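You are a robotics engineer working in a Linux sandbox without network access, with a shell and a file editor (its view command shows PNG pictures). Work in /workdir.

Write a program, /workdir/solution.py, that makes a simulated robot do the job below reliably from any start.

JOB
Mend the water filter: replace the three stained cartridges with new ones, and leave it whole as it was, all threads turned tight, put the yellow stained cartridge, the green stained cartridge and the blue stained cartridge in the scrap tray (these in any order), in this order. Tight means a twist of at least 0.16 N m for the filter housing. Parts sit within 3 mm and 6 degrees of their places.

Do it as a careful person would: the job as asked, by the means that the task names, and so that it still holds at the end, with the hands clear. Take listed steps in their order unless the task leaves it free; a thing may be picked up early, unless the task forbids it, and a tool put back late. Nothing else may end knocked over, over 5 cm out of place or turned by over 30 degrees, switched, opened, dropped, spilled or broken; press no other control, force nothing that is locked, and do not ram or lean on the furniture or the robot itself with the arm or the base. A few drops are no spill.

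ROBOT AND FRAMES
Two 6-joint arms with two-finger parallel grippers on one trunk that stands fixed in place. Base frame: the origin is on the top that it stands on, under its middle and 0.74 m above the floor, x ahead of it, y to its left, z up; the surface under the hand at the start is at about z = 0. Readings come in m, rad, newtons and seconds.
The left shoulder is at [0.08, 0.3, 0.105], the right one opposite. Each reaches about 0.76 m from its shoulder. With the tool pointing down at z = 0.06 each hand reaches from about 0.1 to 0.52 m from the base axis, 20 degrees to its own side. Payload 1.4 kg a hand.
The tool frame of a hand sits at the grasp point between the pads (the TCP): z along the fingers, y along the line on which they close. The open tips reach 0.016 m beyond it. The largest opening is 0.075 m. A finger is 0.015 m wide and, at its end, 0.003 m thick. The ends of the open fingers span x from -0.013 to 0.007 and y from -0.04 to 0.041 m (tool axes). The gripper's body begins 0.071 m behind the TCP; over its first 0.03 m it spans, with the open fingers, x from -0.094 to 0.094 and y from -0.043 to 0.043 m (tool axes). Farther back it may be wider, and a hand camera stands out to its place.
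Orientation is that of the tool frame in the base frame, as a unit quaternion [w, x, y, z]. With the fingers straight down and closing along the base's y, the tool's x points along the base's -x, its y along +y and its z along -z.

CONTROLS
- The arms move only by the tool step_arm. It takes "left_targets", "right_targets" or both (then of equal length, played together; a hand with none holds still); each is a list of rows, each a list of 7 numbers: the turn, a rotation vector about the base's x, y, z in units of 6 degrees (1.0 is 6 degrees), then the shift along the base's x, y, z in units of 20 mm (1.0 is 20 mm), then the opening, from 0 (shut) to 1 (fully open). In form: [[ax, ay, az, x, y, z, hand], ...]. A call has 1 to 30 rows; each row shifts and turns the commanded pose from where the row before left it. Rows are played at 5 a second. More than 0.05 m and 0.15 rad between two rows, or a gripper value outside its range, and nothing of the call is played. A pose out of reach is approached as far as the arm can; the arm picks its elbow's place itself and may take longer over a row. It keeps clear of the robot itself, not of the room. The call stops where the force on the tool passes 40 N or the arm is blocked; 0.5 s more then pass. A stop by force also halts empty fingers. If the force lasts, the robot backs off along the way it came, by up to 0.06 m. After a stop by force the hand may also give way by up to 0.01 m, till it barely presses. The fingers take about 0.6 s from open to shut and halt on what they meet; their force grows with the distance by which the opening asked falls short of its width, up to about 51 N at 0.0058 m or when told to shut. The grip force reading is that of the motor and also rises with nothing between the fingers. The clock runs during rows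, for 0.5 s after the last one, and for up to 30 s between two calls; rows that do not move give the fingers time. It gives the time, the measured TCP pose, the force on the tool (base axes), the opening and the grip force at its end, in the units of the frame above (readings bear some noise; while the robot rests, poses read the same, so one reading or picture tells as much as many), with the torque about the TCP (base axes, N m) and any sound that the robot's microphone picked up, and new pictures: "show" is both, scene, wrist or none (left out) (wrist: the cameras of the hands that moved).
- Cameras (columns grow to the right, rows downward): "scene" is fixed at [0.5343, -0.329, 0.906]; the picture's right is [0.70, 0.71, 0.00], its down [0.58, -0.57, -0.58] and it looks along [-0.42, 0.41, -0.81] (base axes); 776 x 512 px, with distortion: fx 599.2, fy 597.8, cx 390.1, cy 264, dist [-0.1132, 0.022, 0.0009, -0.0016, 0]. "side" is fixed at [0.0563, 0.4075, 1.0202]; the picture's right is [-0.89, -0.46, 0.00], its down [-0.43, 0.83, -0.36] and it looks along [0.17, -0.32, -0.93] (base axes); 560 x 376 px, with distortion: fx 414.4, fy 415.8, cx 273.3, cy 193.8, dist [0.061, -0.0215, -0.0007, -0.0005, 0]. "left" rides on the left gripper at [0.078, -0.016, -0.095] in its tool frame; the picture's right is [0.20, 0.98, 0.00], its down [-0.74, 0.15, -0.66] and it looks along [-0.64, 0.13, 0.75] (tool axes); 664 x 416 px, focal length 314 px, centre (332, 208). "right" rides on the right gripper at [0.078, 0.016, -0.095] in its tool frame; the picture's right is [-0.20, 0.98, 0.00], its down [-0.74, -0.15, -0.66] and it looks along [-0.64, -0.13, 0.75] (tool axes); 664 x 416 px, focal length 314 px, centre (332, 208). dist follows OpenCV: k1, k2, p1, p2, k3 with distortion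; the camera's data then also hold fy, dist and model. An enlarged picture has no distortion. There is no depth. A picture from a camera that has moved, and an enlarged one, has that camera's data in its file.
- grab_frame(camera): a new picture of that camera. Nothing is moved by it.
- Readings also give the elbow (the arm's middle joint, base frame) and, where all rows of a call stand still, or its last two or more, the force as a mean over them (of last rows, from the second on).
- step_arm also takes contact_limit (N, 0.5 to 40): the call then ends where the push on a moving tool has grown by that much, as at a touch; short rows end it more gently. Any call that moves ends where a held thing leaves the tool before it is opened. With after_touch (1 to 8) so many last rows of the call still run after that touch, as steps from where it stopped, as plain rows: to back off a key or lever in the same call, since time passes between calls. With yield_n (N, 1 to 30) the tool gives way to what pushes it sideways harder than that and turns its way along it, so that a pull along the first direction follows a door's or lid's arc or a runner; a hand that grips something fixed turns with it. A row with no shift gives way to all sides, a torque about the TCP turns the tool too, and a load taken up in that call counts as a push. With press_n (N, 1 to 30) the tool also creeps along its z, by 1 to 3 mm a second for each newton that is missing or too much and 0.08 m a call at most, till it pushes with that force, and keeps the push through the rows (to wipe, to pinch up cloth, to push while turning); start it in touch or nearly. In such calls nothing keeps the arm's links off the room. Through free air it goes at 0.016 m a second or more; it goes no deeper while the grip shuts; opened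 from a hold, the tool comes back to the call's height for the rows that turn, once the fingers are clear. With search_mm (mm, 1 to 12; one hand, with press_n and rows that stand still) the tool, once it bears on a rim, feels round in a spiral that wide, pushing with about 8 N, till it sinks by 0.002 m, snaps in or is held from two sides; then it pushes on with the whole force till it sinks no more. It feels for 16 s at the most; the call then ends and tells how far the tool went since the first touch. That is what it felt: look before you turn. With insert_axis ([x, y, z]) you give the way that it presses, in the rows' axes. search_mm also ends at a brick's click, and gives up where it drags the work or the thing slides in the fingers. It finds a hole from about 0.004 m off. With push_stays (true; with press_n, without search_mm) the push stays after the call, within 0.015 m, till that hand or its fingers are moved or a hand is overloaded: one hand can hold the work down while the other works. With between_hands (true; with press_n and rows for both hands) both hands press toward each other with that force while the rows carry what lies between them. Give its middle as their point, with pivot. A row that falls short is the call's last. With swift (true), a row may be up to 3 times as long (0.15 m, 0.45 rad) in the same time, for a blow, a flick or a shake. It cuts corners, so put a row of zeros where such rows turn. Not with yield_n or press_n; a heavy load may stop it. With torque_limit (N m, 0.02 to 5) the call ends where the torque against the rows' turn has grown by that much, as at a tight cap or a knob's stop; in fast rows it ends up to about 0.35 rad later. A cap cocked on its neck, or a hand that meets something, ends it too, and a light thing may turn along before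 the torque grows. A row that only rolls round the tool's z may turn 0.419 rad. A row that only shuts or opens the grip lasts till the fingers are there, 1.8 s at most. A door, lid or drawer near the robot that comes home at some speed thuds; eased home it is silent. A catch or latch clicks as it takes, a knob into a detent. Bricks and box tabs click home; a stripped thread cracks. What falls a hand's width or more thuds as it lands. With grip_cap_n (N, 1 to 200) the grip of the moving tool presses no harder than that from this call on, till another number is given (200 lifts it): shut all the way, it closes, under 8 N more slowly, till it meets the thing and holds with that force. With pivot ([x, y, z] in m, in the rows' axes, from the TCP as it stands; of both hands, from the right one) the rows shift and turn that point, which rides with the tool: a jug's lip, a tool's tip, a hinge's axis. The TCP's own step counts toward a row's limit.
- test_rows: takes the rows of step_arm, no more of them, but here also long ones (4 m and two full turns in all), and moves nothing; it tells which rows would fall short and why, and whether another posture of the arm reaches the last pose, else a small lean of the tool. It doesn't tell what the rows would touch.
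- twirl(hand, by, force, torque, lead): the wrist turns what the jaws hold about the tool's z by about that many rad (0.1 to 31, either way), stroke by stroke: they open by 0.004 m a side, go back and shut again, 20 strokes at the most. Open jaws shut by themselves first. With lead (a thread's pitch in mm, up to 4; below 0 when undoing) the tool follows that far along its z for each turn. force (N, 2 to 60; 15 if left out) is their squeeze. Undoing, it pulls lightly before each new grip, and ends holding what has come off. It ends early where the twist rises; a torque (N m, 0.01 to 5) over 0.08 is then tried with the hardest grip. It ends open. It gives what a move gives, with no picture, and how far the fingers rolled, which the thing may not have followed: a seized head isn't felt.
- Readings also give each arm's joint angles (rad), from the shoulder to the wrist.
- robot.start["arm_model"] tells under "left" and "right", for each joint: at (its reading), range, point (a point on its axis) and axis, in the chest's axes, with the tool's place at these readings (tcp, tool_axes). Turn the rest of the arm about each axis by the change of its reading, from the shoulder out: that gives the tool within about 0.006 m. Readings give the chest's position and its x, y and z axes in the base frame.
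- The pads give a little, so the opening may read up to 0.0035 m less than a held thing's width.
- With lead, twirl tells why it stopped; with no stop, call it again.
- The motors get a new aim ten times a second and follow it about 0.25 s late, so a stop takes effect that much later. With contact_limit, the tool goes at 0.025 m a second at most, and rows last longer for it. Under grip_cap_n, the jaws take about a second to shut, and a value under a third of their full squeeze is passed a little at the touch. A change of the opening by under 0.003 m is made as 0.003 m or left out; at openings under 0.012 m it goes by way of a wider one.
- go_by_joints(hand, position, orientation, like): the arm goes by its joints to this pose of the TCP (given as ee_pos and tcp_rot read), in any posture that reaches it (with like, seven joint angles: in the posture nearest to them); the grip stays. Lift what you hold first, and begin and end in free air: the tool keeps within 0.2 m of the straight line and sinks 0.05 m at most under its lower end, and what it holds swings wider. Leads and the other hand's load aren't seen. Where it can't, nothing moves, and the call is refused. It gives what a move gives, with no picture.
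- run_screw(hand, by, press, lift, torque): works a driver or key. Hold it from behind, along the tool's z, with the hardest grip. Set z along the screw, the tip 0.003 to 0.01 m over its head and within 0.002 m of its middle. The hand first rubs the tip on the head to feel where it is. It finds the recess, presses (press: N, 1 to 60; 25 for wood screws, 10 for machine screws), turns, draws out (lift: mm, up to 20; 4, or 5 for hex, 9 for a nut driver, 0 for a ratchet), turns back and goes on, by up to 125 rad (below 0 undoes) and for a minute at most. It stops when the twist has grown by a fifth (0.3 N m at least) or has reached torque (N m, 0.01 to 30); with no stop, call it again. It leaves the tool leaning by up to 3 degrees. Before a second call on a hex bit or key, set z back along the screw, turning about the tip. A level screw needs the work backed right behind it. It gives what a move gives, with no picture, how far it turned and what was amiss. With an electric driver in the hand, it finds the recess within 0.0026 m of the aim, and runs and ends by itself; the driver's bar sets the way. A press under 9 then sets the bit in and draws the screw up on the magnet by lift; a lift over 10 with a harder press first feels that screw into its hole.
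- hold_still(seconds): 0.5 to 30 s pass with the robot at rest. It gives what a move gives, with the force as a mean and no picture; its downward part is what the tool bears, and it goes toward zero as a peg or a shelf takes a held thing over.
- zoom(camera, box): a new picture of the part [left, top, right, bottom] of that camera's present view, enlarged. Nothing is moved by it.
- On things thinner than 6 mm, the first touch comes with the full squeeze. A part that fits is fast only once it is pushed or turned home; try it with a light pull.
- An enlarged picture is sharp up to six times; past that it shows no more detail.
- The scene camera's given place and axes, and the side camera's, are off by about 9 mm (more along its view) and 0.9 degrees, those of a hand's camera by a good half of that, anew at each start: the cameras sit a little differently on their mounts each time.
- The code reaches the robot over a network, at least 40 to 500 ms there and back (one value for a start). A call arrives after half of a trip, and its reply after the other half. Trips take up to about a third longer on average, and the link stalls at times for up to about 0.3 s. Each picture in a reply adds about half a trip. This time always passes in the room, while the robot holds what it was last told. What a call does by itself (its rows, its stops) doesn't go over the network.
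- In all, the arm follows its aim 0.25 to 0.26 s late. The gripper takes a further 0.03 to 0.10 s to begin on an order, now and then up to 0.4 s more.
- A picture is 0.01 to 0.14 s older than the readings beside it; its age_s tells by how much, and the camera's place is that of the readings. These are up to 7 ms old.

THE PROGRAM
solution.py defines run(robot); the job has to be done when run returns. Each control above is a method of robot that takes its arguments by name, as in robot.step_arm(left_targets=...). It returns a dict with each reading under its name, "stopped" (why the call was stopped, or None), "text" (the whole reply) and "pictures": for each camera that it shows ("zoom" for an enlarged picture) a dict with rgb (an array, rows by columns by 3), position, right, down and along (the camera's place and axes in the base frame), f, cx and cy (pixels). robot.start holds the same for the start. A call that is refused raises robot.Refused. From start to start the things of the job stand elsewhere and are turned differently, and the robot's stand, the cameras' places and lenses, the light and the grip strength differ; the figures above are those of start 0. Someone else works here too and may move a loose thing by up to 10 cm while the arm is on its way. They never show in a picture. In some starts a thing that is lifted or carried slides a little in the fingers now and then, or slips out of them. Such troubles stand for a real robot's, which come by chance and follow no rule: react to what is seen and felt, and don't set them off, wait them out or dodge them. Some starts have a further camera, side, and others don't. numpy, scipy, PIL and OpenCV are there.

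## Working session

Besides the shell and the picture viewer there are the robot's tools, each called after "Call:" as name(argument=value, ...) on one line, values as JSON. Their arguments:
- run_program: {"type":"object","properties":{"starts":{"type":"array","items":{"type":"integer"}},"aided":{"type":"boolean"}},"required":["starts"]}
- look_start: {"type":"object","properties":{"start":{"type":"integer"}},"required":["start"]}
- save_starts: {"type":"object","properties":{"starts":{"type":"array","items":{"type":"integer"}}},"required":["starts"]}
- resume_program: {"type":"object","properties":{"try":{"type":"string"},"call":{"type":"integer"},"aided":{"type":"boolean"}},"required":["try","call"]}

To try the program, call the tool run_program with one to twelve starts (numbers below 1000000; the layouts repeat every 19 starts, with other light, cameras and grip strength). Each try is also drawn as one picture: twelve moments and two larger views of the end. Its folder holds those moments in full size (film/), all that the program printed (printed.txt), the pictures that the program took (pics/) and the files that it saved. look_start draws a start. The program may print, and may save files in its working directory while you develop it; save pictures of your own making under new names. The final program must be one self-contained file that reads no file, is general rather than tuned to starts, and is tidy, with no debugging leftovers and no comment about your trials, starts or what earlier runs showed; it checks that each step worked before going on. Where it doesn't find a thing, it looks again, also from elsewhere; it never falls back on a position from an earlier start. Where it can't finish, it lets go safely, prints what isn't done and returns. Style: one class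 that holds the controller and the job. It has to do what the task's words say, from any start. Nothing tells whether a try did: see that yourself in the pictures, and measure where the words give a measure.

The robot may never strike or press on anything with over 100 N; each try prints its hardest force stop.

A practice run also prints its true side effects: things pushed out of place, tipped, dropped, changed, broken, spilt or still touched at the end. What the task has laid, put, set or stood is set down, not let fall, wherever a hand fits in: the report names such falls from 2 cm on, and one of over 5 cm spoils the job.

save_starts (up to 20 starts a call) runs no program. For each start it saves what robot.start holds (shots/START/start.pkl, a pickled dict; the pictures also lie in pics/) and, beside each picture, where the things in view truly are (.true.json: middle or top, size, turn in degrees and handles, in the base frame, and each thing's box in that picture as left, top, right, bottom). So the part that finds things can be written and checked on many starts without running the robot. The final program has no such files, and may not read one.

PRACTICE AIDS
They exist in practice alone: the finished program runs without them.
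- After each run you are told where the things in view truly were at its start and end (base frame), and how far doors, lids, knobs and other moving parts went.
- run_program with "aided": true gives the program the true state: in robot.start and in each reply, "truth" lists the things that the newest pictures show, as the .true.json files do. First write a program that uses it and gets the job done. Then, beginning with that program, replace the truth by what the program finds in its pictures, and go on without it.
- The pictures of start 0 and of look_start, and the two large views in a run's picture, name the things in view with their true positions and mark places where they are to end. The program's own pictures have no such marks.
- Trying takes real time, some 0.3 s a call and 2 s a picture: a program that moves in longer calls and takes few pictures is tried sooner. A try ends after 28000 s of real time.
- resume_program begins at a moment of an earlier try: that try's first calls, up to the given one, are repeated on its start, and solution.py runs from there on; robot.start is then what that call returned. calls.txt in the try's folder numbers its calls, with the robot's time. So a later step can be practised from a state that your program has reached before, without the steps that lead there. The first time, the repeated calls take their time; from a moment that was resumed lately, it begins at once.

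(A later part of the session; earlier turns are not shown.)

```bash
cd /workdir && cat src/c_room.py && cat dev/off.py && cat dev/shim.py && cat dev/ed.py
```

```text
# ---------------------------------------------------------------- room to move

def solid(centre, half, radius=0., axes=np.eye(3)):
    """A box whose edges along z are rounded by radius; with no width of its own, a cylinder."""
    return np.r_[axes.T.ravel(), centre @ axes, half, radius]


def column(foot, radius, height, axis=UP):
    return solid(foot + axis * height / 2, [0, 0, height / 2], radius, frame(axis))


def distance(points, solids):
    """From each point to the nearest of the solids; below zero inside one."""
    def corner(a, b):
        return np.hypot(np.maximum(a, 0), np.maximum(b, 0)) + np.minimum(np.maximum(a, b), 0)

    solids = np.float32(solids)
    local = np.float32(points).reshape(-1, 3) @ solids[:, :9].reshape(-1, 3).T
    x, y, z = (np.abs(local.reshape(-1, len(solids), 3) - solids[:, 9:12]) - solids[:, 12:15]).T
    return corner(corner(x, y) - solids[:, 15:], z).min(0).reshape(points.shape[:-1])


def hand_balls(side, gap):
    """Balls (x, y, z, radius) in the tool frame that cover fingers, gripper and camera."""
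    finger = ((-.003, .003, .009, .008), (-.004, .004, -.012, .011), (-.008, .007, -.035, .016),
              (-.008, .008, -.06, .022), (-.03, .008, -.045, .016), (-.052, .012, -.062, .014),
              (-.078, .012, -.062, .014))
    return np.array([(x, s * (gap / 2 + y), z, r) for x, y, z, r in finger for s in (-1, 1)]
                    + [(.076, -side * .016, -.1, .025), (.04, 0, -.11, .02),
                       (-.025, 0, -.11, .043), (-.065, 0, -.11, .04), (-.044, 0, -.166, .045)])


def forearm_points(side, q, joints):
    """Middles of the forearm, of the wrist's joints and of the motor that stands out from them."""
    elbow, pitch, wrist = np.moveaxis(joints[..., 1:, :], -2, 0)
    outward = np.cross(unit(wrist - pitch), heading(np.pi / 2 - side * q[..., 0]))
    return np.stack([(elbow + pitch) / 2, pitch, wrist, wrist + .045 * outward], -2)


def load_balls(item):
    radius, length = item.bands[0][0], item.bands[-1][2]
    rims = circle(item, item.foot + frame(item.axis)[:, 0], radius - .004, [.004, length - .004],
                  SPINS[::3])
    core = item.foot + np.outer(np.linspace(radius, length - radius, 4), item.axis)
    return np.vstack([np.c_[rims, np.full(len(rims), .004)], np.c_[core, np.full(4, radius)]])


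def marks(parts):
    """Points all over the parts, to judge how much of them a camera would see."""
    return np.vstack([circle(item, item.foot + frame(item.axis)[:, 0], item.bands[0][0],
                             np.linspace(0, item.bands[-1][2], 3), SPINS[::6]) for item in parts])


def grasp_of(thing, tilt, height=None, short=0.):
    """Where the thing lies in the tool frame when the fingers hold it with that tilt.

    They hold it at that height above its foot, with the TCP that far short of its axis.
    """
    axis = UP @ attitude(0., tilt)
    across = unit(UP - axis[2] * axis)
    return part(thing.bands, short * across - (height or thing.grip_height) * axis, axis)


def grasps(thing):
    """The ways to hold a thing, the best first. One that has fallen may be held by its foot too."""
    if not thing.fallen:
        return [grasp_of(thing, tilt) for tilt in TILTS]
    return ([grasp_of(thing, tilt, short=.006) for tilt in FALLEN_TILTS]
            + [grasp_of(thing, tilt, thing.length - thing.grip_height, .006)
               for tilt in np.array([90, -90, 115, -115]) * DEG])


def make_thing(name, colour, bands, grip_depth):
    return Record(name=name, colour=colour, bands=bands, foot=None, axis=UP, site=None,
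                  seated=False, fallen=False, tight=False, radius=bands[0][0],
                  length=bands[-1][2], grip_height=bands[-1][2] - grip_depth)


def upright_pose(grasp, axes, target):
    """The tool pose nearest to the axes that has the grasped thing at the target."""
    axes = turn(np.cross(axes @ grasp.axis, target.axis)) @ axes
    return target.foot - axes @ grasp.foot, axes
"""offline harness: exec(open('/workdir/dev/off.py').read())"""
import sys,pickle,json,glob,time
exec(''.join(open(f).read() for f in sorted(glob.glob('/workdir/src/*.py'))))
np.set_printoptions(precision=2,suppress=True,linewidth=220)
def truth(n):
    T={}
    for f in glob.glob(f'/workdir/shots/{n}/pics/*.true.json'):
        d=json.load(open(f)); d=d if isinstance(d,list) else d['things']
        for t in d:
            if 'centre' in t: T[(t['name'],tuple(t['centre']))]=t
    return list(T.values())
def start(n): return pickle.load(open(f'/workdir/shots/{n}/start.pkl','rb'))
def mender(n):
    m=FilterMender(Record(start=start(n))); T=truth(n)
    H=np.array(sorted([t['centre'] for t in T if t['name']=='filter housing'],key=lambda c:c[1]))
    m.set_filter(H[1],np.arctan2(*(H[2]-H[0])[1::-1]))
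    for t in (*m.housings.values(),*m.stained.values()): t.foot,t.site,t.seated=m.station(t.colour),'station',True
    for t,c in zip(m.new.values(),[t['centre'] for t in T if t['name']=='filter cartridge']): t.foot,t.site=np.array([c[0],c[1],0.]),'table'
    tr=[t for t in T if t['name']=='scrap tray'][0]
    m.tray=Record(centre=np.array([*tr['centre'][:2],0.]),angle=(tr['yaw']+90)*DEG)
    return m
def checkpoint(path,n=0):
    m=FilterMender(Record(start=start(n))); vars(m).update(pickle.load(open(path,'rb')))
    for t in m.housings.values(): t.bands=HOUSING_BANDS
    for t in m.things: vars(t).setdefault('fallen',False); vars(t).setdefault('tight',False)
    for name,c in m.cameras.items():
        if 'first' not in vars(c): c.first=np.float32(cv2.imread(sorted(glob.glob(path.split('/cp/')[0]+f'/pics/0*_{name}.png'))[1])[...,::-1])
    return m
def replay(path):
    vv,parts,freedom,others,wide,a,k=pickle.load(open(path,'rb'))
    png=vv.pop('png')
    if png is None: png=pickle.load(open(path[:-5]+'0.pkl','rb'))[0]['png']
    vv.setdefault('name','left'); return Record(**vv,maps={},rgb=np.float32(cv2.imdecode(png,1))),parts,freedom,others,wide,a,k
def overlay(view,parts,others=()):
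    im=cv2.cvtColor(np.uint8(view.rgb),cv2.COLOR_RGB2BGR)
    for it in parts:
        for e in outlines(view.eye,it):
            hid=hidden(e[0],view.eye,[*parts,*others,*view.blinds])
            for p,h in zip(project(view,e[0]),hid):
                if abs(p).max()<3000: cv2.circle(im,(int(p[0]*8),int(p[1]*8)),8,(90,90,90) if h else (255,0,255),-1,cv2.LINE_AA,3)
    return im
def edge_overlay(r,others=()):
    v=r.view; im=cv2.resize(cv2.cvtColor(np.uint8(v.rgb),cv2.COLOR_RGB2BGR),None,fx=2,fy=2,interpolation=cv2.INTER_CUBIC)
    pts,px,nm,s=find_edges(v,r.parts,others,2); good={tuple(p) for p,a,n in zip(pts,px,nm) if abs((project(v,p)-a)@n)<1}; weak={tuple(p) for p in pts}
    for it in r.parts:
        for e in outlines(v.eye,it):
            hid=hidden(e[0],v.eye,[*r.parts,*others,*v.blinds])
            for P,p,h in zip(e[0],project(v,e[0]),hid):
                if abs(p).max()<3000 and not h: cv2.circle(im,(int((p[0]*2+.5)*8),int((p[1]*2+.5)*8)),12,(0,255,0) if tuple(P) in good else (255,255,0) if tuple(P) in weak else (0,0,255),-1,cv2.LINE_AA,3)
    return im
def refit(path):
    v,parts,fr,oth,w,a,k=replay(path); return fit(v,parts,fr,oth,w,*a,**k),oth
def crop(r,oth,W=300,H=400):
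    im=edge_overlay(r,oth); c=(2*project(r.view,np.mean([middle(p) for p in r.parts],0))).astype(int)
    x=int(np.clip(c[0]-W//2,0,im.shape[1]-W)); y=int(np.clip(c[1]-H//2,0,im.shape[0]-H)); return im[y:y+H,x:x+W].copy()
def sheet(paths,out='/tmp/m.png',cols=5,W=300,H=400):
    ims=[]
    for p in paths:
        r,oth=refit(p); im=crop(r,oth,W,H); cv2.putText(im,f"{p.split('/')[-3][:3]} {p.split('/')[-1][:-4]} e{r.edges} {r.share:.2f} s{r.score:.2f}",(2,14),0,.5,(255,0,255),2); ims.append(im)
    ims+=[0*ims[0]]*(-len(ims)%cols); cv2.imwrite(out,np.vstack([np.hstack(ims[i:i+cols]) for i in range(0,len(ims),cols)]))
def picview(m,path):
    d=json.load(open(path[:-4]+'.json')); d['rgb']=cv2.imread(path)[...,::-1]; name=path.split('_')[-1][:-4]; c=m.cameras[name]
    v=make_view(d,c.doubt,name); v.eye,v.axes=c.turn@v.eye+c.shift,c.turn@v.axes; return v


# ======== dev shim
import pickle as _pk, time as _tm, os as _os, json as _js, traceback as _tb
np.set_printoptions(precision=1,suppress=True,linewidth=220)
_L=open('log.txt','w'); _S=Record(n=0,depth=0,truth={},m=None,t0=_tm.time(),pic='')
def log(*a): print(f'{_S.n:4d}'+' '*_S.depth,*a,file=_L,flush=True)
def _short(x):
    if isinstance(x,Record):
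        return getattr(x,'name',None) or (f'part{x.foot*1e3}' if hasattr(x,'foot') else 'rec')
    if isinstance(x,(float,np.floating)): return f'{x:.2f}'
    if isinstance(x,(np.ndarray,list,dict)): return '.'
    if isinstance(x,tuple): return '('+','.join(map(_short,x))+')'
    return str(x)
def _tr(thing):
    nm='filter housing' if thing.bands is HOUSING_BANDS else 'stained cartridge' if 'stained' in thing.name else 'filter cartridge'
    T=_S.truth.get(nm)
    if not T or thing.foot is None: return ''
    c=middle(thing); t=min(T,key=lambda t:np.linalg.norm(np.array(t['centre'])-c))
    return f" TRUE {np.array(t['centre'])*1e3} tilt {t['tilt']} yaw {t['yaw']} d={(c-t['centre'])*1e3}"
def _wrap(name,post=None,pre=True):
    f=getattr(FilterMender,name)
    def g(s,*a,**k):
        if pre: log('>',name,*map(_short,a))
        _S.depth+=1
        try: r=f(s,*a,**k)
        finally: _S.depth-=1
        if post: post(s,r,*a,**k)
        return r
    setattr(FilterMender,name,g)
def _call(s,control,**k):
    _S.n+=1; r=_call0(s,control,**k)
    if r.get('truth'):
        new={}
        for t in r['truth']: new.setdefault(t['name'],[]).append(t)
        _S.truth.update(new)
    extra=[l for l in r['text'].split('\n') if l and not l.startswith(('t:','left_','right_','chest','left joints allow','right joints allow','truth'))]
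    if (extra and control not in('zoom','grab_frame')) or r['stopped']: log('!!',control,r['stopped'],str(extra)[:200])
    return r
_call0=FilterMender.call; FilterMender.call=_call
_fit0=fit
def fit(view,parts,freedom,others=(),wide=False,*a,**k):
    r=_fit0(view,parts,freedom,others,wide,*a,**k)
    log(f'fit n{len(parts)} w{int(wide)} edges {r.edges} share {r.share:.2f} score {r.score:.2f} d={(r.parts[0].foot-parts[0].foot)*1e3} cam {(r.view.eye-view.eye)*1e3} {turn_vector(r.view.axes@view.axes.T)/DEG}')
    if _CFG.get('draw',1):
        im=cv2.cvtColor(np.uint8(view.rgb),cv2.COLOR_RGB2BGR); v=r.view
        for it in r.parts:
            for e in outlines(v.eye,it):
                hid=hidden(e[0],v.eye,[*r.parts,*others,*v.blinds])
                for p,h in zip(project(v,e[0]),hid):
                    if abs(p).max()<3000: cv2.circle(im,(int(p[0]*8),int(p[1]*8)),8,(90,90,90) if h else (255,0,255),-1,cv2.LINE_AA,3)
        _os.makedirs('fits',exist_ok=True); _S.k=getattr(_S,'k',0)+1 if getattr(_S,'kn',0)==_S.n else 0; _S.kn=_S.n
        cv2.imwrite(f'fits/{_S.n:04d}_{_S.k}.jpg',im)
        vv={kk:vv for kk,vv in vars(view).items() if kk not in('maps','rgb')}; vv['png']=cv2.imencode('.png',np.uint8(view.rgb))[1] if not _S.k else None
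        _pk.dump((vv,parts,freedom,others,wide,a,k),open(f'fits/{_S.n:04d}_{_S.k}.pkl','wb'))
    return r
def _st(s,arm): return f"F={s.read(arm,'contact_force')} M={s.read(arm,'moment')*100} gap={s.read(arm,'finger_gap')*1e3:.1f} gf={s.read(arm,'finger_force'):.0f}"
def _p_line(s,r,arm,place,axes,*a,**k):
    p,R=s.pose(arm); pt=arm.grasp.foot if arm.load else np.zeros(3)
    log(f"line {arm.name[0]} {place*1e3} e={(p-place+(R-axes)@pt)*1e3} er={turn_vector(R@axes.T)/DEG} {_st(s,arm)}")
def _p_travel(s,r,arm,goal):
    p,R=s.pose(arm); g,G,_=true_pose(arm.side,goal,arm.model)
    log(f"travel {arm.name[0]} {g*1e3} az {np.arctan2(G[1,2],G[0,2])/DEG:.0f} tilt {np.arccos(-G[2,2])/DEG:.0f} e={(p-g)*1e3} clr {s.clearance(arm,goal[None])[0]*1e3:.0f}")
    if np.linalg.norm(p-g)>.02:
        with np.printoptions(precision=2): log('FAR',_st(s,arm),'q',s.motors(arm),'cmd',arm.command,'route',_S.route.tolist(),s.reading['text'][-300:])
_wrap('route',lambda s,r,*a:setattr(_S,'route',r.round(2)),0)
def _p_thing(s,r,view,thing,*a):
    if r: log(f"= {thing.name} {thing.site} seated {thing.seated} foot {thing.foot*1e3} tilt {np.arccos(min(thing.axis[2],1))/DEG:.1f} hd {np.arctan2(thing.axis[1],thing.axis[0])/DEG:.0f}"+(f" off {(thing.foot-s.station(thing.colour))*1e3}" if thing.site=='station' else '')+_tr(thing))
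def _p_load(s,r,arm,view):
    g=arm.grasp; c=carried(g,*s.pose(arm)); t=Record(**{**vars(arm.load),'foot':c.foot,'axis':c.axis})
    log(f"= load {r} grip {(g.foot+g.axis*arm.load.grip_height)*1e3} tilt {np.arctan2(-g.axis[0],-g.axis[2])/DEG:.1f} {g.axis[1]/DEG:.1f}"+_tr(t))
def _p_model(s,r,arm):
    z=arm.model; log('model',z[:6]/DEG,z[6:12]*1e3,z[12:15]/DEG,z[15:]*1e3,None if arm.tips is None else arm.tips.ravel()*314)
for _n in 'find_filter calibrate find_tray find_things unscrew tighten park transfer pick insert set_down seek free_hands wiggle release stand_up drag put_aside'.split(): _wrap(_n)
_wrap('line',_p_line,0); _wrap('approach',_p_line,0); _wrap('travel',_p_travel,0); _wrap('measure',_p_thing,0); _wrap('settle',lambda s,r,t,f:(log('findings',[(round(q,2),None if i is None else (middle(i)*1e3).round().tolist()) for q,i in f]),_p_thing(s,r,None,t)),0)
_wrap('measure_load',_p_load,0); _wrap('solve_model',_p_model,0)
_wrap('measure_filter',lambda s,r,v,**k:log('= filter',r is not None,s.centre*1e3,f'{s.row/DEG:.1f}'),0)
_wrap('check',lambda s,r,arm,t:log('= check',r*1e3,_tr(t)),0)
_wrap('measure_tray',lambda s,r,v:log('= tray',s.tray.centre*1e3,f'{s.tray.angle/DEG:.0f}',[t['centre'] for t in _S.truth.get('scrap tray',[])]),0)
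_wrap('line_up',lambda s,r,arm,*a:log('= lined up',(carried(arm.grasp,*s.pose(arm)).foot-r.foot)*1e3),0)
_wrap('plan',lambda s,r,*a,**k:log('= plan',_short(r)),0)
_wrap('tightening_stroke',lambda s,r,arm,*a:log('= stroke',r,_st(s,arm)),0)
_wrap('grip',lambda s,r,arm,*a:log('= grip',_st(s,arm)),0)
def _next(s):
    step=_next0(s); _os.makedirs('cp',exist_ok=True)
    _pk.dump({k:v for k,v in vars(s).items() if k not in('robot','reading')},open(f'cp/{_S.n}.pkl','wb'))
    _S.steps=getattr(_S,'steps',0)+1
    log(f"---- t={s.reading['t']:.0f} real={_tm.time()-_S.t0:.0f} cpu={_tm.process_time():.0f}")
    return None if _S.steps>_CFG.get('steps',999) else step
_next0=FilterMender.next_step; FilterMender.next_step=_next
_print=print
def print(*a,**k):
    _print(*a,**k)
    if 'file' not in k: log('PRINT',*a)
_run0=run
def run(robot):
    try:
        if not _CFG.get('resume'): return _run0(robot)
        def _t(p): return [float(l.split()[1]) for l in open(p.split('/cp/')[0]+'/calls.txt') if l.split()[0]==p.split('/')[-1][:-4]][0]
        _CFG['resume']=min(_CFG['resume'].split(','),key=lambda p:abs(_t(p)-robot.start['t'])); log(_CFG['resume'])
        m=FilterMender(robot); vars(m).update(_pk.load(open(_CFG['resume'],'rb'))); _S.n=int(_CFG['resume'].split('/')[-1][:-4])
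        for t in m.housings.values(): t.bands=HOUSING_BANDS
        for t in m.things: vars(t).setdefault('fallen',False); vars(t).setdefault('tight',False)
        import glob
        for name,c in m.cameras.items():
            if 'first' not in vars(c): c.first=np.float32(cv2.imread(sorted(glob.glob(_CFG['resume'].split('/cp/')[0]+f'/pics/0*_{name}.png'))[1])[...,::-1])
        if _CFG.get('hook'): return exec(open(_CFG['hook']).read(),{**globals(),'m':m,'robot':robot})
        m.work()
    except Exception:
        log(_tb.format_exc()); _print('CRASH',_tb.format_exc()[-200:])
"""edit helper: from ed import *  (misses are reported, not fatal)"""
class F:
    def __init__(s,p): s.p='/workdir/'+p; s.s=open(s.p).read()
    def ok(s,a):
        if s.s.count(a)!=1: print('MISS',s.p,s.s.count(a),repr(a[:90]))
        return s.s.count(a)==1
    def rep(s,a,b):
        if s.ok(a): s.s=s.s.replace(a,b)
        return s
    def between(s,a,b,new):
        if s.ok(a): i=s.s.index(a); j=s.s.index(b,i); s.s=s.s[:i]+new+s.s[j:]
        return s
    def save(s): open(s.p,'w').write(s.s)
```

```bash
cd /workdir && cat src/a_head.py
```

```text
"""Renew the three cartridges of the water filter, then put the stained ones in the scrap tray.

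Every part is a stack of coloured round bands. The fixed cameras find the parts roughly; the hand
cameras, calibrated on the filter itself, measure them again before each grasp and each insertion.
Lengths are in metres, angles in radians.
"""
from functools import partial
from itertools import product
from types import SimpleNamespace as Record

import cv2
import numpy as np
from scipy.optimize import least_squares
from scipy.spatial.transform import Rotation

UP = np.array([0., 0., 1.])
DEG = np.pi / 180

# The arms.
SIDES = {'left': 1, 'right': -1}
JOINT_LOW = np.array([-2.583, -1.536, .42, -1.536, .035, -2.059])
JOINT_HIGH = np.array([3.019, 2.059, 3.054, 1.536, 3.107, 2.059])
TOOL_DOWN = np.diag([-1., 1., -1.])
WRIST_TO_TCP = np.array([-.044, 0, -.1663])
FULL_GAP = .075
FINGERTIP = np.array([.0065, 0, .016])
FRICTION_LAG = np.array([.010, .018, .023, .026, .019, .019])
BACKLASH = .0025
FLEX = np.array([.0015, .002, .004])
# Spread of the calibration: joint offsets, shift of the base, place and turn of the camera, flex.
MODEL_SPREAD = np.r_[np.array([2.5, 1.5, 1.5, 3, 3, 3]) * DEG, .03, .025, .015,
                     [.006] * 3, [.012] * 3, .001, .002, .003]

SPINS = np.arange(24) * 15 * DEG
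TILTS = np.array([25, 30, 20, 35, 15, 40, 8, 45, 0, 52]) * DEG
FALLEN_TILTS = np.array([55, 48, 62, 40, 70, 25, 90, -55, -48, -62, -40, -70, -90]) * DEG
REST_TURNS = np.array([65, 20, 105]) * DEG
SWEEP_TURNS = np.array([50, 0, -40, -80]) * DEG
TABLE_MIDDLE, TABLE_HALF = np.array([.25, 0, 0]), (.35, .55)

# How far a camera's given pose may be off: angle and distance.
FIXED_DOUBT, CORRECTED_DOUBT = (DEG, .012), (.3 * DEG, .003)
HAND_DOUBTS = (4.5 * DEG, .02), (2 * DEG, .012), (.15 * DEG, .0008)
# How far things may lie from where they are expected: three turns and three shifts.
STILL = np.zeros(6)
FILTER_SHIFTS = np.array([[0, 0, .015, .004, .004, 0], [0, 0, .15, .04, .04, 0]])
ON_TABLE = np.array([.003, .003, .001, .015, .015, .0015])
NEARBY = np.array([0, 0, 0, .003, .003, 0])
ON_STATION = np.array([.06, .06, .001, .003, .003, .006])
IN_FINGERS = np.array([.02, .07, .02, .005, .001, .005])
ANYHOW = np.array([.12, .12, .12, .012, .012, .005])

# The filter and its parts.
COLOURS = ('blue', 'green', 'yellow')
STATION_PITCH = .095
DECK = .034
NECK_HEIGHT = .012
SPIGOT_HEIGHT = .02
THREAD_PITCH = .003
THREAD_TURN = 760 * DEG
THREAD_RISE = THREAD_PITCH * THREAD_TURN / (2 * np.pi)
TIGHT_TWIST = .42
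CARTRIDGE_RADIUS, CARTRIDGE_LENGTH = .018, .095
HOUSING_RADIUS, HOUSING_LENGTH = .029, .118
SQUEEZE = .0044
TRAY_HALF, TRAY_RIM, TRAY_FLOOR = np.array([.1, .08]), .04, .004
# Base, tap, spout and leaflets as (centre, half size, rounding, lean), with x along the row.
FILTER_SOLIDS = [([-.027, 0, .017], [.165, .0525, .017], 0, 0),
                 ([-.167, -.021, .085], [0, 0, .085], .009, 0),
                 ([-.167, .013, .152], [0, .034, .018], .006, 0),
                 ([.23, -.165, .13], [.31, .04, .15], 0, .29),
                 ([-.8, -.165, .13], [.35, .04, .15], 0, .29)]
# Hue, its half width, and the least saturation.
HUES = {'yellow': (48, 10, .75), 'green': (119, 44, .38), 'blue': (226, 34, .38),
        'red': (3, 12, .55), 'brown': (35, 15, .3)}


# ---------------------------------------------------------------- geometry

def unit(v):
    return v / np.maximum(np.linalg.norm(v, axis=-1, keepdims=True), 1e-12)


def ramp(x, zero, one):
    return np.clip((x - zero) / (one - zero), 0, 1)


def heading(angle):
    return np.stack([np.cos(angle), np.sin(angle), np.zeros_like(angle)], -1)


def turn(vector):
    return Rotation.from_rotvec(vector).as_matrix()


def turn_vector(matrix):
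    return Rotation.from_matrix(matrix).as_rotvec()


def about(axis, angle):
    """Rotation matrices about a base axis (0, 1 or 2), for any array of angles."""
    i, j = (axis + 1) % 3, (axis + 2) % 3
    matrix = np.zeros(np.shape(angle) + (3, 3))
    matrix[..., axis, axis] = 1
    matrix[..., i, i] = matrix[..., j, j] = np.cos(angle)
    matrix[..., j, i] = np.sin(angle)
    matrix[..., i, j] = -np.sin(angle)
    return matrix


def attitude(azimuth, tilt):
    """Tool axes with the fingers leaning by tilt from straight down towards azimuth."""
    return about(2, azimuth) @ about(1, -np.asarray(tilt)) @ TOOL_DOWN


def frame(axis):
    """Axes whose z is the given one and whose y is level."""
    return about(2, np.arctan2(axis[1], axis[0])) @ about(1, np.arccos(np.clip(axis[2], -1, 1)))


def grid(centre, half, step):
    x, y = (np.arange(-(h // step), h // step + 1) * step for h in np.broadcast_to(half, 2))
    return centre + np.stack(np.meshgrid(x, y, [0.], indexing='ij'), -1).reshape(-1, 3)


def eased(count):
    t = np.linspace(0, 1, count + 1)[1:]
    return .4 * t + .6 * t * t * (3 - 2 * t)


# ---------------------------------------------------------------- kinematics

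def arm_base(side):
    return np.array([.06, side * .3, .105])


def forward(side, q):
    """TCP, tool axes and the places of shoulder, elbow and both wrist joints."""
    axes = about(2, -side * q[..., 0])
    joints = [arm_base(side) + axes @ [.02, 0, 0]]
    for angle, link in ((q[..., 1], [0, 0, .264]), (q[..., 2] - np.pi / 2, [.245, 0, .06]),
                        (q[..., 3] - np.pi / 2, [0, 0, -.074])):
        axes = axes @ about(1, angle)
        joints.append(joints[-1] + axes @ link)
    axes = axes @ about(0, side * (q[..., 4] - np.pi / 2)) @ about(2, side * q[..., 5])
    return joints[-1] + axes @ WRIST_TO_TCP, axes @ TOOL_DOWN, np.stack(joints, -2)


def inverse(side, place, axes):
    """Joint angles for a pose of the TCP; a pose out of reach gives an elbow beyond its range."""
    axes = axes @ TOOL_DOWN
    wrist = place - axes @ WRIST_TO_TCP - arm_base(side)
    yaw = np.arctan2(wrist[..., 1], wrist[..., 0])
    local = about(2, -yaw) @ axes
    pitch = np.arctan2(local[..., 0, 2], local[..., 2, 2])
    lean = -np.arcsin(np.clip(local[..., 1, 2], -1, 1))
    roll = np.arctan2(local[..., 1, 0], local[..., 1, 1])
    out = np.hypot(wrist[..., 0], wrist[..., 1]) - .02 + .074 * np.sin(pitch)
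    high = wrist[..., 2] + .074 * np.cos(pitch)
    upper, fore = .264, np.hypot(.245, .06)
    cosine = (out ** 2 + high ** 2 - upper ** 2 - fore ** 2) / (2 * upper * fore)
    bend = np.arccos(np.clip(cosine, -1, 1))
    shoulder = np.arctan2(out, high) - np.arctan2(fore * np.sin(bend), upper + fore * np.cos(bend))
    elbow = np.where(cosine < .98, bend + np.arctan2(.06, .245), -1)
    return np.stack([-side * yaw, shoulder, elbow, pitch + np.pi - shoulder - elbow,
                     np.pi / 2 + side * lean, side * roll], -1)


def joint_margin(q):
    return np.minimum(q - JOINT_LOW, JOINT_HIGH - q).min(-1)


def sag(side, q, flex):
    """How far the three pitch joints give under the weight of the links beyond them."""
    _, axes, joints = forward(side, q)
    outward = heading(-side * q[..., 0])
    reach = (joints * outward[..., None, :]).sum(-1)
    hand = reach[..., 3] + .07 * (axes[..., 2] * outward).sum(-1)
    give = np.zeros(q.shape)
    mass, moment = 1.1, .4 * reach[..., 3] + .7 * hand
    for link, weight in ((2, .4), (1, 1.), (0, 1.3)):
        mass += weight
        moment = moment + weight * (reach[..., link] + reach[..., link + 1]) / 2
        give[..., link + 1] = flex[link] * 9.8 * (moment - mass * reach[..., link])
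    return give


def true_pose(side, q, model):
    place, axes, joints = forward(side, q + model[:6] + sag(side, q, FLEX + model[15:]))
    return place + model[6:9], axes, joints + model[6:9]


def true_angles(side, place, axes, model):
    q = inverse(side, place - model[6:9], axes) - model[:6]
    return q - sag(side, q, FLEX + model[15:])


def camera_mount(side, model):
    """Place and axes of the hand camera in the tool frame."""
    along = unit(np.array([-.6431, .1333 * side, .7541]))
    right = unit(np.cross(along, UP))
    axes = np.column_stack([right, np.cross(along, right), along])
    return np.array([.0776, -.016 * side, -.0946]) + model[9:12], turn(model[12:15]) @ axes
```

```bash
cd /workdir && grep -n "^def " src/b_vision.py && sed -n '/^def sight_tray/,/^def [a-z_]*(/p' src/b_vision.py && sed -n '/^def make_view/,/^def hidden/p' src/b_vision.py | head -150
```

```text
5:def cartridge_bands(colour, pleats):
15:def part(bands, foot, axis=UP):
19:def ring(colour, foot):
23:def middle(item):
27:def centred(bands, centre, axis):
31:def upright(item):
35:def carried(item, place, axes):
40:def seen_from(item, place, axes):
44:def finger_parts(gap):
50:def link_parts(side, q, model):
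58:def circle(item, eye, radius, heights, angles):
66:def hidden(points, eye, parts):
84:def outlines(eye, item):
119:def probes(eye, item):
158:def tray_probes(eye, centre, angle):
172:def likeness(rgb, colour):
196:def make_view(picture, doubt, name):
205:def project(view, points):
217:def inside(view, pixels, border=1):
221:def sample(image, pixels):
228:def shows(view, colour, points):
236:def visible(view, groups, blinds):
246:def part_probes(view, parts, others=()):
251:def agreement(view, groups, place=lambda points: points):
264:def match(view, groups_at, places):
275:def exposure(view, item, others):
282:def changes(rgb, earlier):
289:def sightings(view, bands, centres, axis, others, changed):
303:def sight_filter(view):
327:def sight_tray(view, others, expected=None):
347:def bare(view, places, radius):
360:def moved(points, pivot, motion):
366:def unmoved(points, pivot, motion):
370:def moved_part(item, pivot, motion):
375:def coarse_motion(view, groups, pivot, prior):
388:def find_edges(view, parts, others, reach):
425:def camera_spread(lever, doubt):
432:def fit(view, parts, freedom, others=(), wide=False, axes=np.eye(3), pivot=None):
471:def fingertips(brightest):
def sight_tray(view, others, expected=None):
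    """The best (score, centre, heading) of the tray: anywhere, or near where it is expected."""
    def scan(centre, half, step, angles, cost):
        centres, best = grid(centre, half, step), (0, centre, angles[0])
        if not cost:
            centres = centres[shows(view, 'red', centres + TRAY_RIM * UP) > .3]
        for angle in angles if len(centres) else ():
            scores = match(view, lambda at: visible(view, tray_probes(view.eye, at, angle), others),
                           centres)
            scores -= cost * (np.linalg.norm(centres - centre, axis=1)
                              + .1 * abs(angle - angles.mean()))
            if scores.max() > best[0]:
                best = (scores.max(), centres[scores.argmax()], angle)
        return best

    centre, angle = ((expected.centre, expected.angle) if expected
                     else scan(TABLE_MIDDLE, TABLE_HALF, .012, SPINS[:12], 0)[1:])
    return scan(centre, .021, .003, angle + np.arange(-9, 10, 3) * DEG, 2 * bool(expected))


def bare(view, places, radius):
def make_view(picture, doubt, name):
    u, _, v = np.linalg.svd(np.column_stack([picture[k] for k in ('right', 'down', 'along')]))
    return Record(rgb=np.float32(picture['rgb']), eye=np.array(picture['position'], float),
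                  axes=u @ v, focal=np.array([picture['f'], picture.get('fy', picture['f'])]),
                  centre=np.array([picture['cx'], picture['cy']]) - .5, doubt=doubt,
                  lens=np.array(picture.get('dist', np.zeros(5)), float),
                  name=name, maps={}, blinds=[])


def project(view, points):
    local = (points - view.eye) @ view.axes
    x, y = np.moveaxis(np.clip(local[..., :2] / np.maximum(local[..., 2:], 1e-6), -9, 9), -1, 0)
    if view.lens.any():
        k1, k2, p1, p2, k3 = view.lens
        r2 = np.minimum(x * x + y * y, 1)
        radial = 1 + r2 * (k1 + r2 * (k2 + r2 * k3))
        x, y = (x * radial + 2 * p1 * x * y + p2 * (r2 + 2 * x * x),
                y * radial + p1 * (r2 + 2 * y * y) + 2 * p2 * x * y)
    return np.stack([x, y], -1) * view.focal + view.centre


def inside(view, pixels, border=1):
    return ((pixels > border) & (pixels < np.array(view.rgb.shape[1::-1]) - 1 - border)).all(-1)


def sample(image, pixels):
    flat, values = np.float32(pixels).reshape(1, -1, 2), [image[0, :0]]
    values += [cv2.remap(image, flat[:, i:i + 30000], None, cv2.INTER_LINEAR,
                         borderMode=cv2.BORDER_REPLICATE)[0] for i in range(0, flat.shape[1], 30000)]
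    return np.concatenate(values).reshape(pixels.shape[:-1] + image.shape[2:])


def shows(view, colour, points):
    """How well the colour shows at the points; 0 outside the picture."""
    if colour not in view.maps:
        view.maps[colour] = np.float32(likeness(view.rgb, colour))
    pixels = project(view, points)
    return sample(view.maps[colour], pixels) * inside(view, pixels)


def visible(view, groups, blinds):
    """The probes that nothing hides, each group with its weight in place of its width."""
    points = np.vstack([group[0] for group in groups])
    free = np.split(~hidden(points, view.eye, [*blinds, *view.blinds]),
                    np.cumsum([len(group[0]) for group in groups])[:-1])
    scale = view.focal[0] / np.linalg.norm(view.eye - points.mean(0))
    return [(points[mask], colour, wanted, ramp(width * scale, 1, 5))
            for (points, colour, wanted, width), mask in zip(groups, free) if mask.sum() > 1]


def part_probes(view, parts, others=()):
    groups = [group for item in parts for group in probes(view.eye, item)]
    return visible(view, groups, [*parts, *others])


def agreement(view, groups, place=lambda points: points):
    """From 0 to 1, for each way of placing the probes: how well they fit the picture."""
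    logs, weights, wanted_weights = 0, 1e-6, 0
    for points, colour, wanted, weight in groups:
        points = place(points)
        seen = inside(view, project(view, points)).mean(-1)
        share = shows(view, colour, points).mean(-1) / np.maximum(seen, 1e-6)
        weight = weight * np.minimum(2 * seen, 1)
        logs = logs + weight * np.log(.08 + .92 * np.clip(share if wanted else 1 - share, 0, 1))
        weights, wanted_weights = weights + weight, wanted_weights + wanted * weight
    return np.exp(logs / weights) * ramp(wanted_weights, .5, 1.8)


def match(view, groups_at, places):
    """Agreement at each of the places, with the probes that groups_at makes for a place nearby."""
    scores, cells = np.zeros(len(places)), np.round(places / .08)
    for cell in np.unique(cells, axis=0):
        members = (cells == cell).all(1)
        centre = places[members].mean(0)
        shifts = (places[members] - centre)[:, None]
        scores[members] = agreement(view, groups_at(centre), lambda points: points + shifts)
    return scores


def exposure(view, item, others):
    """A factor below 1 for a part that is partly hidden, since its colours then prove less."""
    points = np.vstack([group[0] for group in probes(view.eye, item)])
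    free = inside(view, project(view, points)) & ~hidden(points, view.eye, [*others, *view.blinds])
    return .4 + .6 * ramp(free.mean(), .2, .9)


def changes(rgb, earlier):
    """From 0 to 1: where a picture differs from an earlier one."""
    ratio = np.log((cv2.GaussianBlur(rgb, (0, 0), 1.5) + 20)
                   / (cv2.GaussianBlur(earlier, (0, 0), 1.5) + 20))
    return np.float32(ramp(np.abs(ratio - np.median(ratio, (0, 1))).max(-1), .1, .25))


def sightings(view, bands, centres, axis, others, changed):
    """The best few (score, part) for a thing along the axis with its middle at any centre."""
    ends = [centres + sign * (bands[-1][2] / 2 - .006) * axis for sign in (-1, 1)]
    centres = centres[np.maximum(*(shows(view, bands[0][3], end) * sample(changed, project(view, end))
                                   for end in ends)) > .3]
    scores = match(view, lambda at: part_probes(view, [centred(bands, at, axis)], others), centres)
    found = []
    while len(found) < 8 and scores.max(initial=0) > .45:
        item = centred(bands, centres[scores.argmax()], axis)
        found.append((scores.max() * exposure(view, item, others), item))
        scores[np.linalg.norm(centres - middle(item), axis=1) < .03] = 0
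    return found


def sight_filter(view):
    """The best (score, foot of the middle station, heading of the row) in a picture."""
    step = .004
    feet = grid(TABLE_MIDDLE + DECK * UP, TABLE_HALF, step)
    shape = tuple(len(np.unique(feet[:, k])) for k in (0, 1))
    maps = []
    for colour in COLOURS:
        def groups_at(foot):
            return part_probes(view, [ring(colour, foot), part(HOUSING_BANDS, foot)])

        rim = feet[:, None] + .033 * heading(SPINS[::2])
        likely = shows(view, colour, rim).sum(1) > 1
        scores = np.zeros(len(feet), np.float32)
        scores[likely] = match(view, groups_at, feet[likely])
        maps.append(np.log(.15 + cv2.dilate(scores.reshape(shape), np.ones((2, 2)))))
    best = (0, None, None)
    for angle in np.arange(0, 360, 2) * DEG:
        shift = np.round(STATION_PITCH / step * heading(angle)[:2]).astype(int)
        total = sum(np.roll(scores, shift * (1 - k), (0, 1)) for k, scores in enumerate(maps))
        if np.exp(total.max() / 3) - .15 > best[0]:
            best = (np.exp(total.max() / 3) - .15, feet[total.argmax()], angle)
    return best


def sight_tray(view, others, expected=None):
    """The best (score, centre, heading) of the tray: anywhere, or near where it is expected."""
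    def scan(centre, half, step, angles, cost):
        centres, best = grid(centre, half, step), (0, centre, angles[0])
        if not cost:
            centres = centres[shows(view, 'red', centres + TRAY_RIM * UP) > .3]
        for angle in angles if len(centres) else ():
            scores = match(view, lambda at: visible(view, tray_probes(view.eye, at, angle), others),
                           centres)
            scores -= cost * (np.linalg.norm(centres - centre, axis=1)
                              + .1 * abs(angle - angles.mean()))
            if scores.max() > best[0]:
                best = (scores.max(), centres[scores.argmax()], angle)
        return best

    centre, angle = ((expected.centre, expected.angle) if expected
                     else scan(TABLE_MIDDLE, TABLE_HALF, .012, SPINS[:12], 0)[1:])
    return scan(centre, .021, .003, angle + np.arange(-9, 10, 3) * DEG, 2 * bool(expected))
```

```bash
cd /workdir && sed -n 1,195p src/b_vision.py
```

```text
# ---------------------------------------------------------------- shapes

def cartridge_bands(colour, pleats):
    """Bands are (radius, low, high, colour), measured along the axis from the foot."""
    cuts = (0, .011, .027, .068, .084, CARTRIDGE_LENGTH)
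    return [(CARTRIDGE_RADIUS, cuts[i], cuts[i + 1], (colour, pleats)[i % 2]) for i in range(5)]


HOUSING_BANDS = [(HOUSING_RADIUS, 0, .016, 'white'), (HOUSING_RADIUS, .0977, .115, 'white'),
                 (.0263, .115, HOUSING_LENGTH, 'white')]


def part(bands, foot, axis=UP):
    return Record(bands=bands, foot=np.array(foot, float), axis=np.array(axis, float))


def ring(colour, foot):
    return part([(.0373, 0, 0, colour)], foot)


def middle(item):
    return item.foot + item.axis * item.bands[-1][2] / 2


def centred(bands, centre, axis):
    return part(bands, centre - axis * bands[-1][2] / 2, axis)


def upright(item):
    return item.axis[2] > .99


def carried(item, place, axes):
    """A part given in the axes of a frame, in the axes that the frame is given in."""
    return part(item.bands, place + axes @ item.foot, axes @ item.axis)


def seen_from(item, place, axes):
    return carried(item, -place @ axes, axes.T)


def finger_parts(gap):
    bands = [(.006, 0, .015, 'dark'), (.012, .015, .04, 'dark'), (.022, .04, .1, 'dark')]
    return [part(bands, [0, s * (gap / 2 + .003), .016], unit(np.array([-.1, s * .15, -1])))
            for s in (-1, 1)]


def link_parts(side, q, model):
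    """Upper arm, forearm and hand."""
    place, _, joints = true_pose(side, q, model)
    points = [*joints[:3], place]
    return [part([(.04, 0, np.linalg.norm(end - start), 'white')], start, unit(end - start))
            for start, end in zip(points, points[1:])]


def circle(item, eye, radius, heights, angles):
    """Points round a part; the angles count from the side that faces the eye."""
    offset = eye - item.foot
    near = unit(offset - (offset @ item.axis) * item.axis)
    radial = np.outer(np.cos(angles), near) + np.outer(np.sin(angles), np.cross(item.axis, near))
    return (item.foot + radius * radial[:, None] + np.outer(heights, item.axis)).reshape(-1, 3)


def hidden(points, eye, parts):
    """Which points lie behind a band of one of the parts."""
    bands = np.array([(*item.foot, *item.axis, *band[:3]) for item in parts
                      for band in item.bands if band[2] > band[1]]).reshape(-1, 9)
    foot, axis, (radius, low, high) = bands[:, :3], bands[:, 3:6], bands[:, 6:].T
    sight = eye - points
    height, rise = points @ axis.T - (foot * axis).sum(1), sight @ axis.T + 1e-9
    a = (sight * sight).sum(-1)[..., None] - rise ** 2 + 1e-12
    b = (points * sight).sum(-1)[..., None] - sight @ foot.T - height * rise
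    c = (points * points).sum(-1)[..., None] - 2 * points @ foot.T + (foot * foot).sum(1)
    square = b * b - a * (c - height ** 2 - (radius - .0006) ** 2)
    root = np.sqrt(np.maximum(square, 0))
    ends = (low + .0003 - height) / rise, (high - .0003 - height) / rise
    enter = np.maximum(np.maximum((-b - root) / a, np.minimum(*ends)), 0)
    leave = np.minimum(np.minimum((-b + root) / a, np.maximum(*ends)), 1)
    return ((square > 0) & (enter < leave)).any(-1)


def outlines(eye, item):
    """The edges of a part as (points, tangents, outward directions, colour inside, outside)."""
    axis, found = item.axis, []
    level = (eye - item.foot) @ axis
    distance = np.linalg.norm(eye - item.foot - level * axis)

    def arc(radius, height, first, last, outward, inside, outside):
        angles = np.linspace(first, last, int((last - first) * radius / .0035) + 2)
        points = circle(item, eye, radius, [height], angles)
        radial = (points - item.foot - height * axis) / radius
        found.append((points, np.cross(axis, radial),
                      radial if outward is None else 0 * radial + outward, inside, outside))

    for i, (radius, low, high, colour) in enumerate(item.bands):
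        if high == low:
            arc(radius, low, 0, 6.2, None, colour, 'pale')
            continue
        limb = np.arccos(min(radius / max(distance, 1e-3), .9))
        for angle in (-limb, limb) if high - low > .008 and colour == item.bands[0][3] else ():
            heights = np.linspace(low + .002, high - .002, int((high - low) / .003))
            points = circle(item, eye, radius, heights, [angle])
            found.append((points, 0 * points + axis,
                          unit(points - item.foot - np.outer(heights, axis)), colour, None))
        for height, sign in ((low, -1), (high, 1)):
            beyond = item.bands[i + sign] if 0 <= i + sign < len(item.bands) else None
            if beyond and height in beyond[1:3]:
                if colour in COLOURS:
                    arc(radius, height, .25 - limb, limb - .25, sign * axis, colour, beyond[3])
            elif (level - height) * sign < 0:
                arc(radius, height, .25 - limb, limb - .25, sign * axis, colour, None)
            else:
                arc(radius, height, limb + .15, 2 * np.pi - limb - .15, None, colour, None)
    return found


def probes(eye, item):
    """Groups of (points, colour, wanted, apparent width): where a colour shows, or must not."""
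    around = partial(circle, item, eye)
    steep = unit(eye - middle(item)) @ item.axis
    radius, _, length, colour = item.bands[-1]
    if not length:
        angles = np.linspace(-2.4, 2.4, 13)
        return [(around(radius - .004, [0], angles), colour, True, .008),
                (around(radius + .006, [0], angles), 'pale', True, .008)]
    groups, beside = [], []
    for size, low, high, shade in item.bands:
        if high - low > .008:
            heights = np.linspace(low, high, 8)[[1, 6]] if high - low > .03 else [(low + high) / 2]
            groups.append((around(size, heights, np.linspace(-.9, .9, 5)), shade, True,
                           (high - low) * np.sqrt(1 - steep ** 2)))
            if shade == colour:
                beside.append(around(size + .007, heights, [-1.5, 1.5]))
    end = [length if steep > 0 else 0]
    face = abs(unit(eye - item.foot - end[0] * item.axis) @ item.axis)
    if colour != 'white':
        groups.append((around(.002, end, np.arange(3) * 2.1), 'dark', True, .01 * face))
    if colour != 'white' or steep > 0:
        groups.append((around(.72 * radius, end, np.arange(7) * .9), colour, True, radius * face))
    if colour == 'white':
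        beside.append(around(radius, [.04, .06, .08], [-1.1, 1.1]))
    if colour == 'white' and not upright(item):
        through, width = around(.02, end, [-.6, -.45, .45, .6]), .06 * (face - .38)
        groups.append((through, colour, steep > 0, width))
        groups += [(through, 'table', False, width)] if steep > 0 else []
    if colour != 'white' or middle(item)[2] < HOUSING_LENGTH / 2 + TRAY_FLOOR:
        beyond = around(radius + .009, end, np.linspace(1.8, 4.5, 6))
        groups += [(np.vstack(beside), colour, False, .01), (beyond, colour, False, .01 * face)]
    if colour == 'white' and item.foot[2] < TRAY_FLOOR and upright(item):
        groups += [(around(.038, [0], first + np.arange(5) * .4), 'table', True, .01)
                   for first in (-2.8, -.8, 1.2)]
        groups.append((around(.003, [.016], np.arange(3) * 2.1), 'table', True, .04 * (steep - .6)))
    return groups


def tray_probes(eye, centre, angle):
    axes, along = about(2, angle), np.linspace(-.85, .85, 7)[:, None]
    groups = []
    for i, sign in product((0, 1), (-1, 1)):
        outward, beside = sign * axes[:, i], along * TRAY_HALF[1 - i] * axes[:, 1 - i]
        edge = centre + TRAY_HALF[i] * outward + beside
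        wall_shows = (eye - edge[3]) @ outward > 0
        groups += [(edge - .007 * outward + TRAY_RIM * UP, 'red', True, .01),
                   (edge + .007 * outward + (0 if wall_shows else TRAY_RIM) * UP, 'red', False, .01)]
    return groups + [(grid(centre + TRAY_RIM * UP, .05, .025), 'red', True, .01)] * 2


# ---------------------------------------------------------------- pictures

def likeness(rgb, colour):
    """From 0 to 1: how well each pixel fits the colour. The table is a pale green."""
    hsv = cv2.cvtColor(np.float32(rgb).reshape(-1, 1, 3) / 255, cv2.COLOR_RGB2HSV)
    hue, saturation, value = np.moveaxis(hsv.reshape(rgb.shape), -1, 0)
    greenness = rgb @ [-1.5, 3, -1.5] / (rgb.sum(-1) + 1)
    if colour == 'white':
        return ramp(saturation, .28, .16) * ramp(value, .22, .4) * ramp(greenness, .17, .11)
    if colour == 'pale':
        return ramp(saturation, .38, .24) * ramp(value, .22, .36)
    if colour == 'table':
        return ramp(greenness, .07, .12) * ramp(greenness, .45, .32)
    if colour == 'dark':
        return ramp(value, .5, .3)
    centre, half, least = HUES[colour]
    vivid = np.maximum(ramp(saturation, least - .06, least + .06),
                       ramp(saturation, .22, .32) * ramp(saturation + 2 * value, 1.5, 1.7))
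    if colour == 'green':
        vivid = np.maximum(vivid * ramp(greenness, .22, .3), ramp(greenness, .32, .42))
    if colour == 'brown':
        vivid = ramp(saturation, .22, .32) * ramp(saturation, .92, .8) * ramp(value, .85, .7)
    return (ramp(np.abs((hue - centre + 180) % 360 - 180), half + 6, half) * vivid
            * ramp(value, .08, .16))
```

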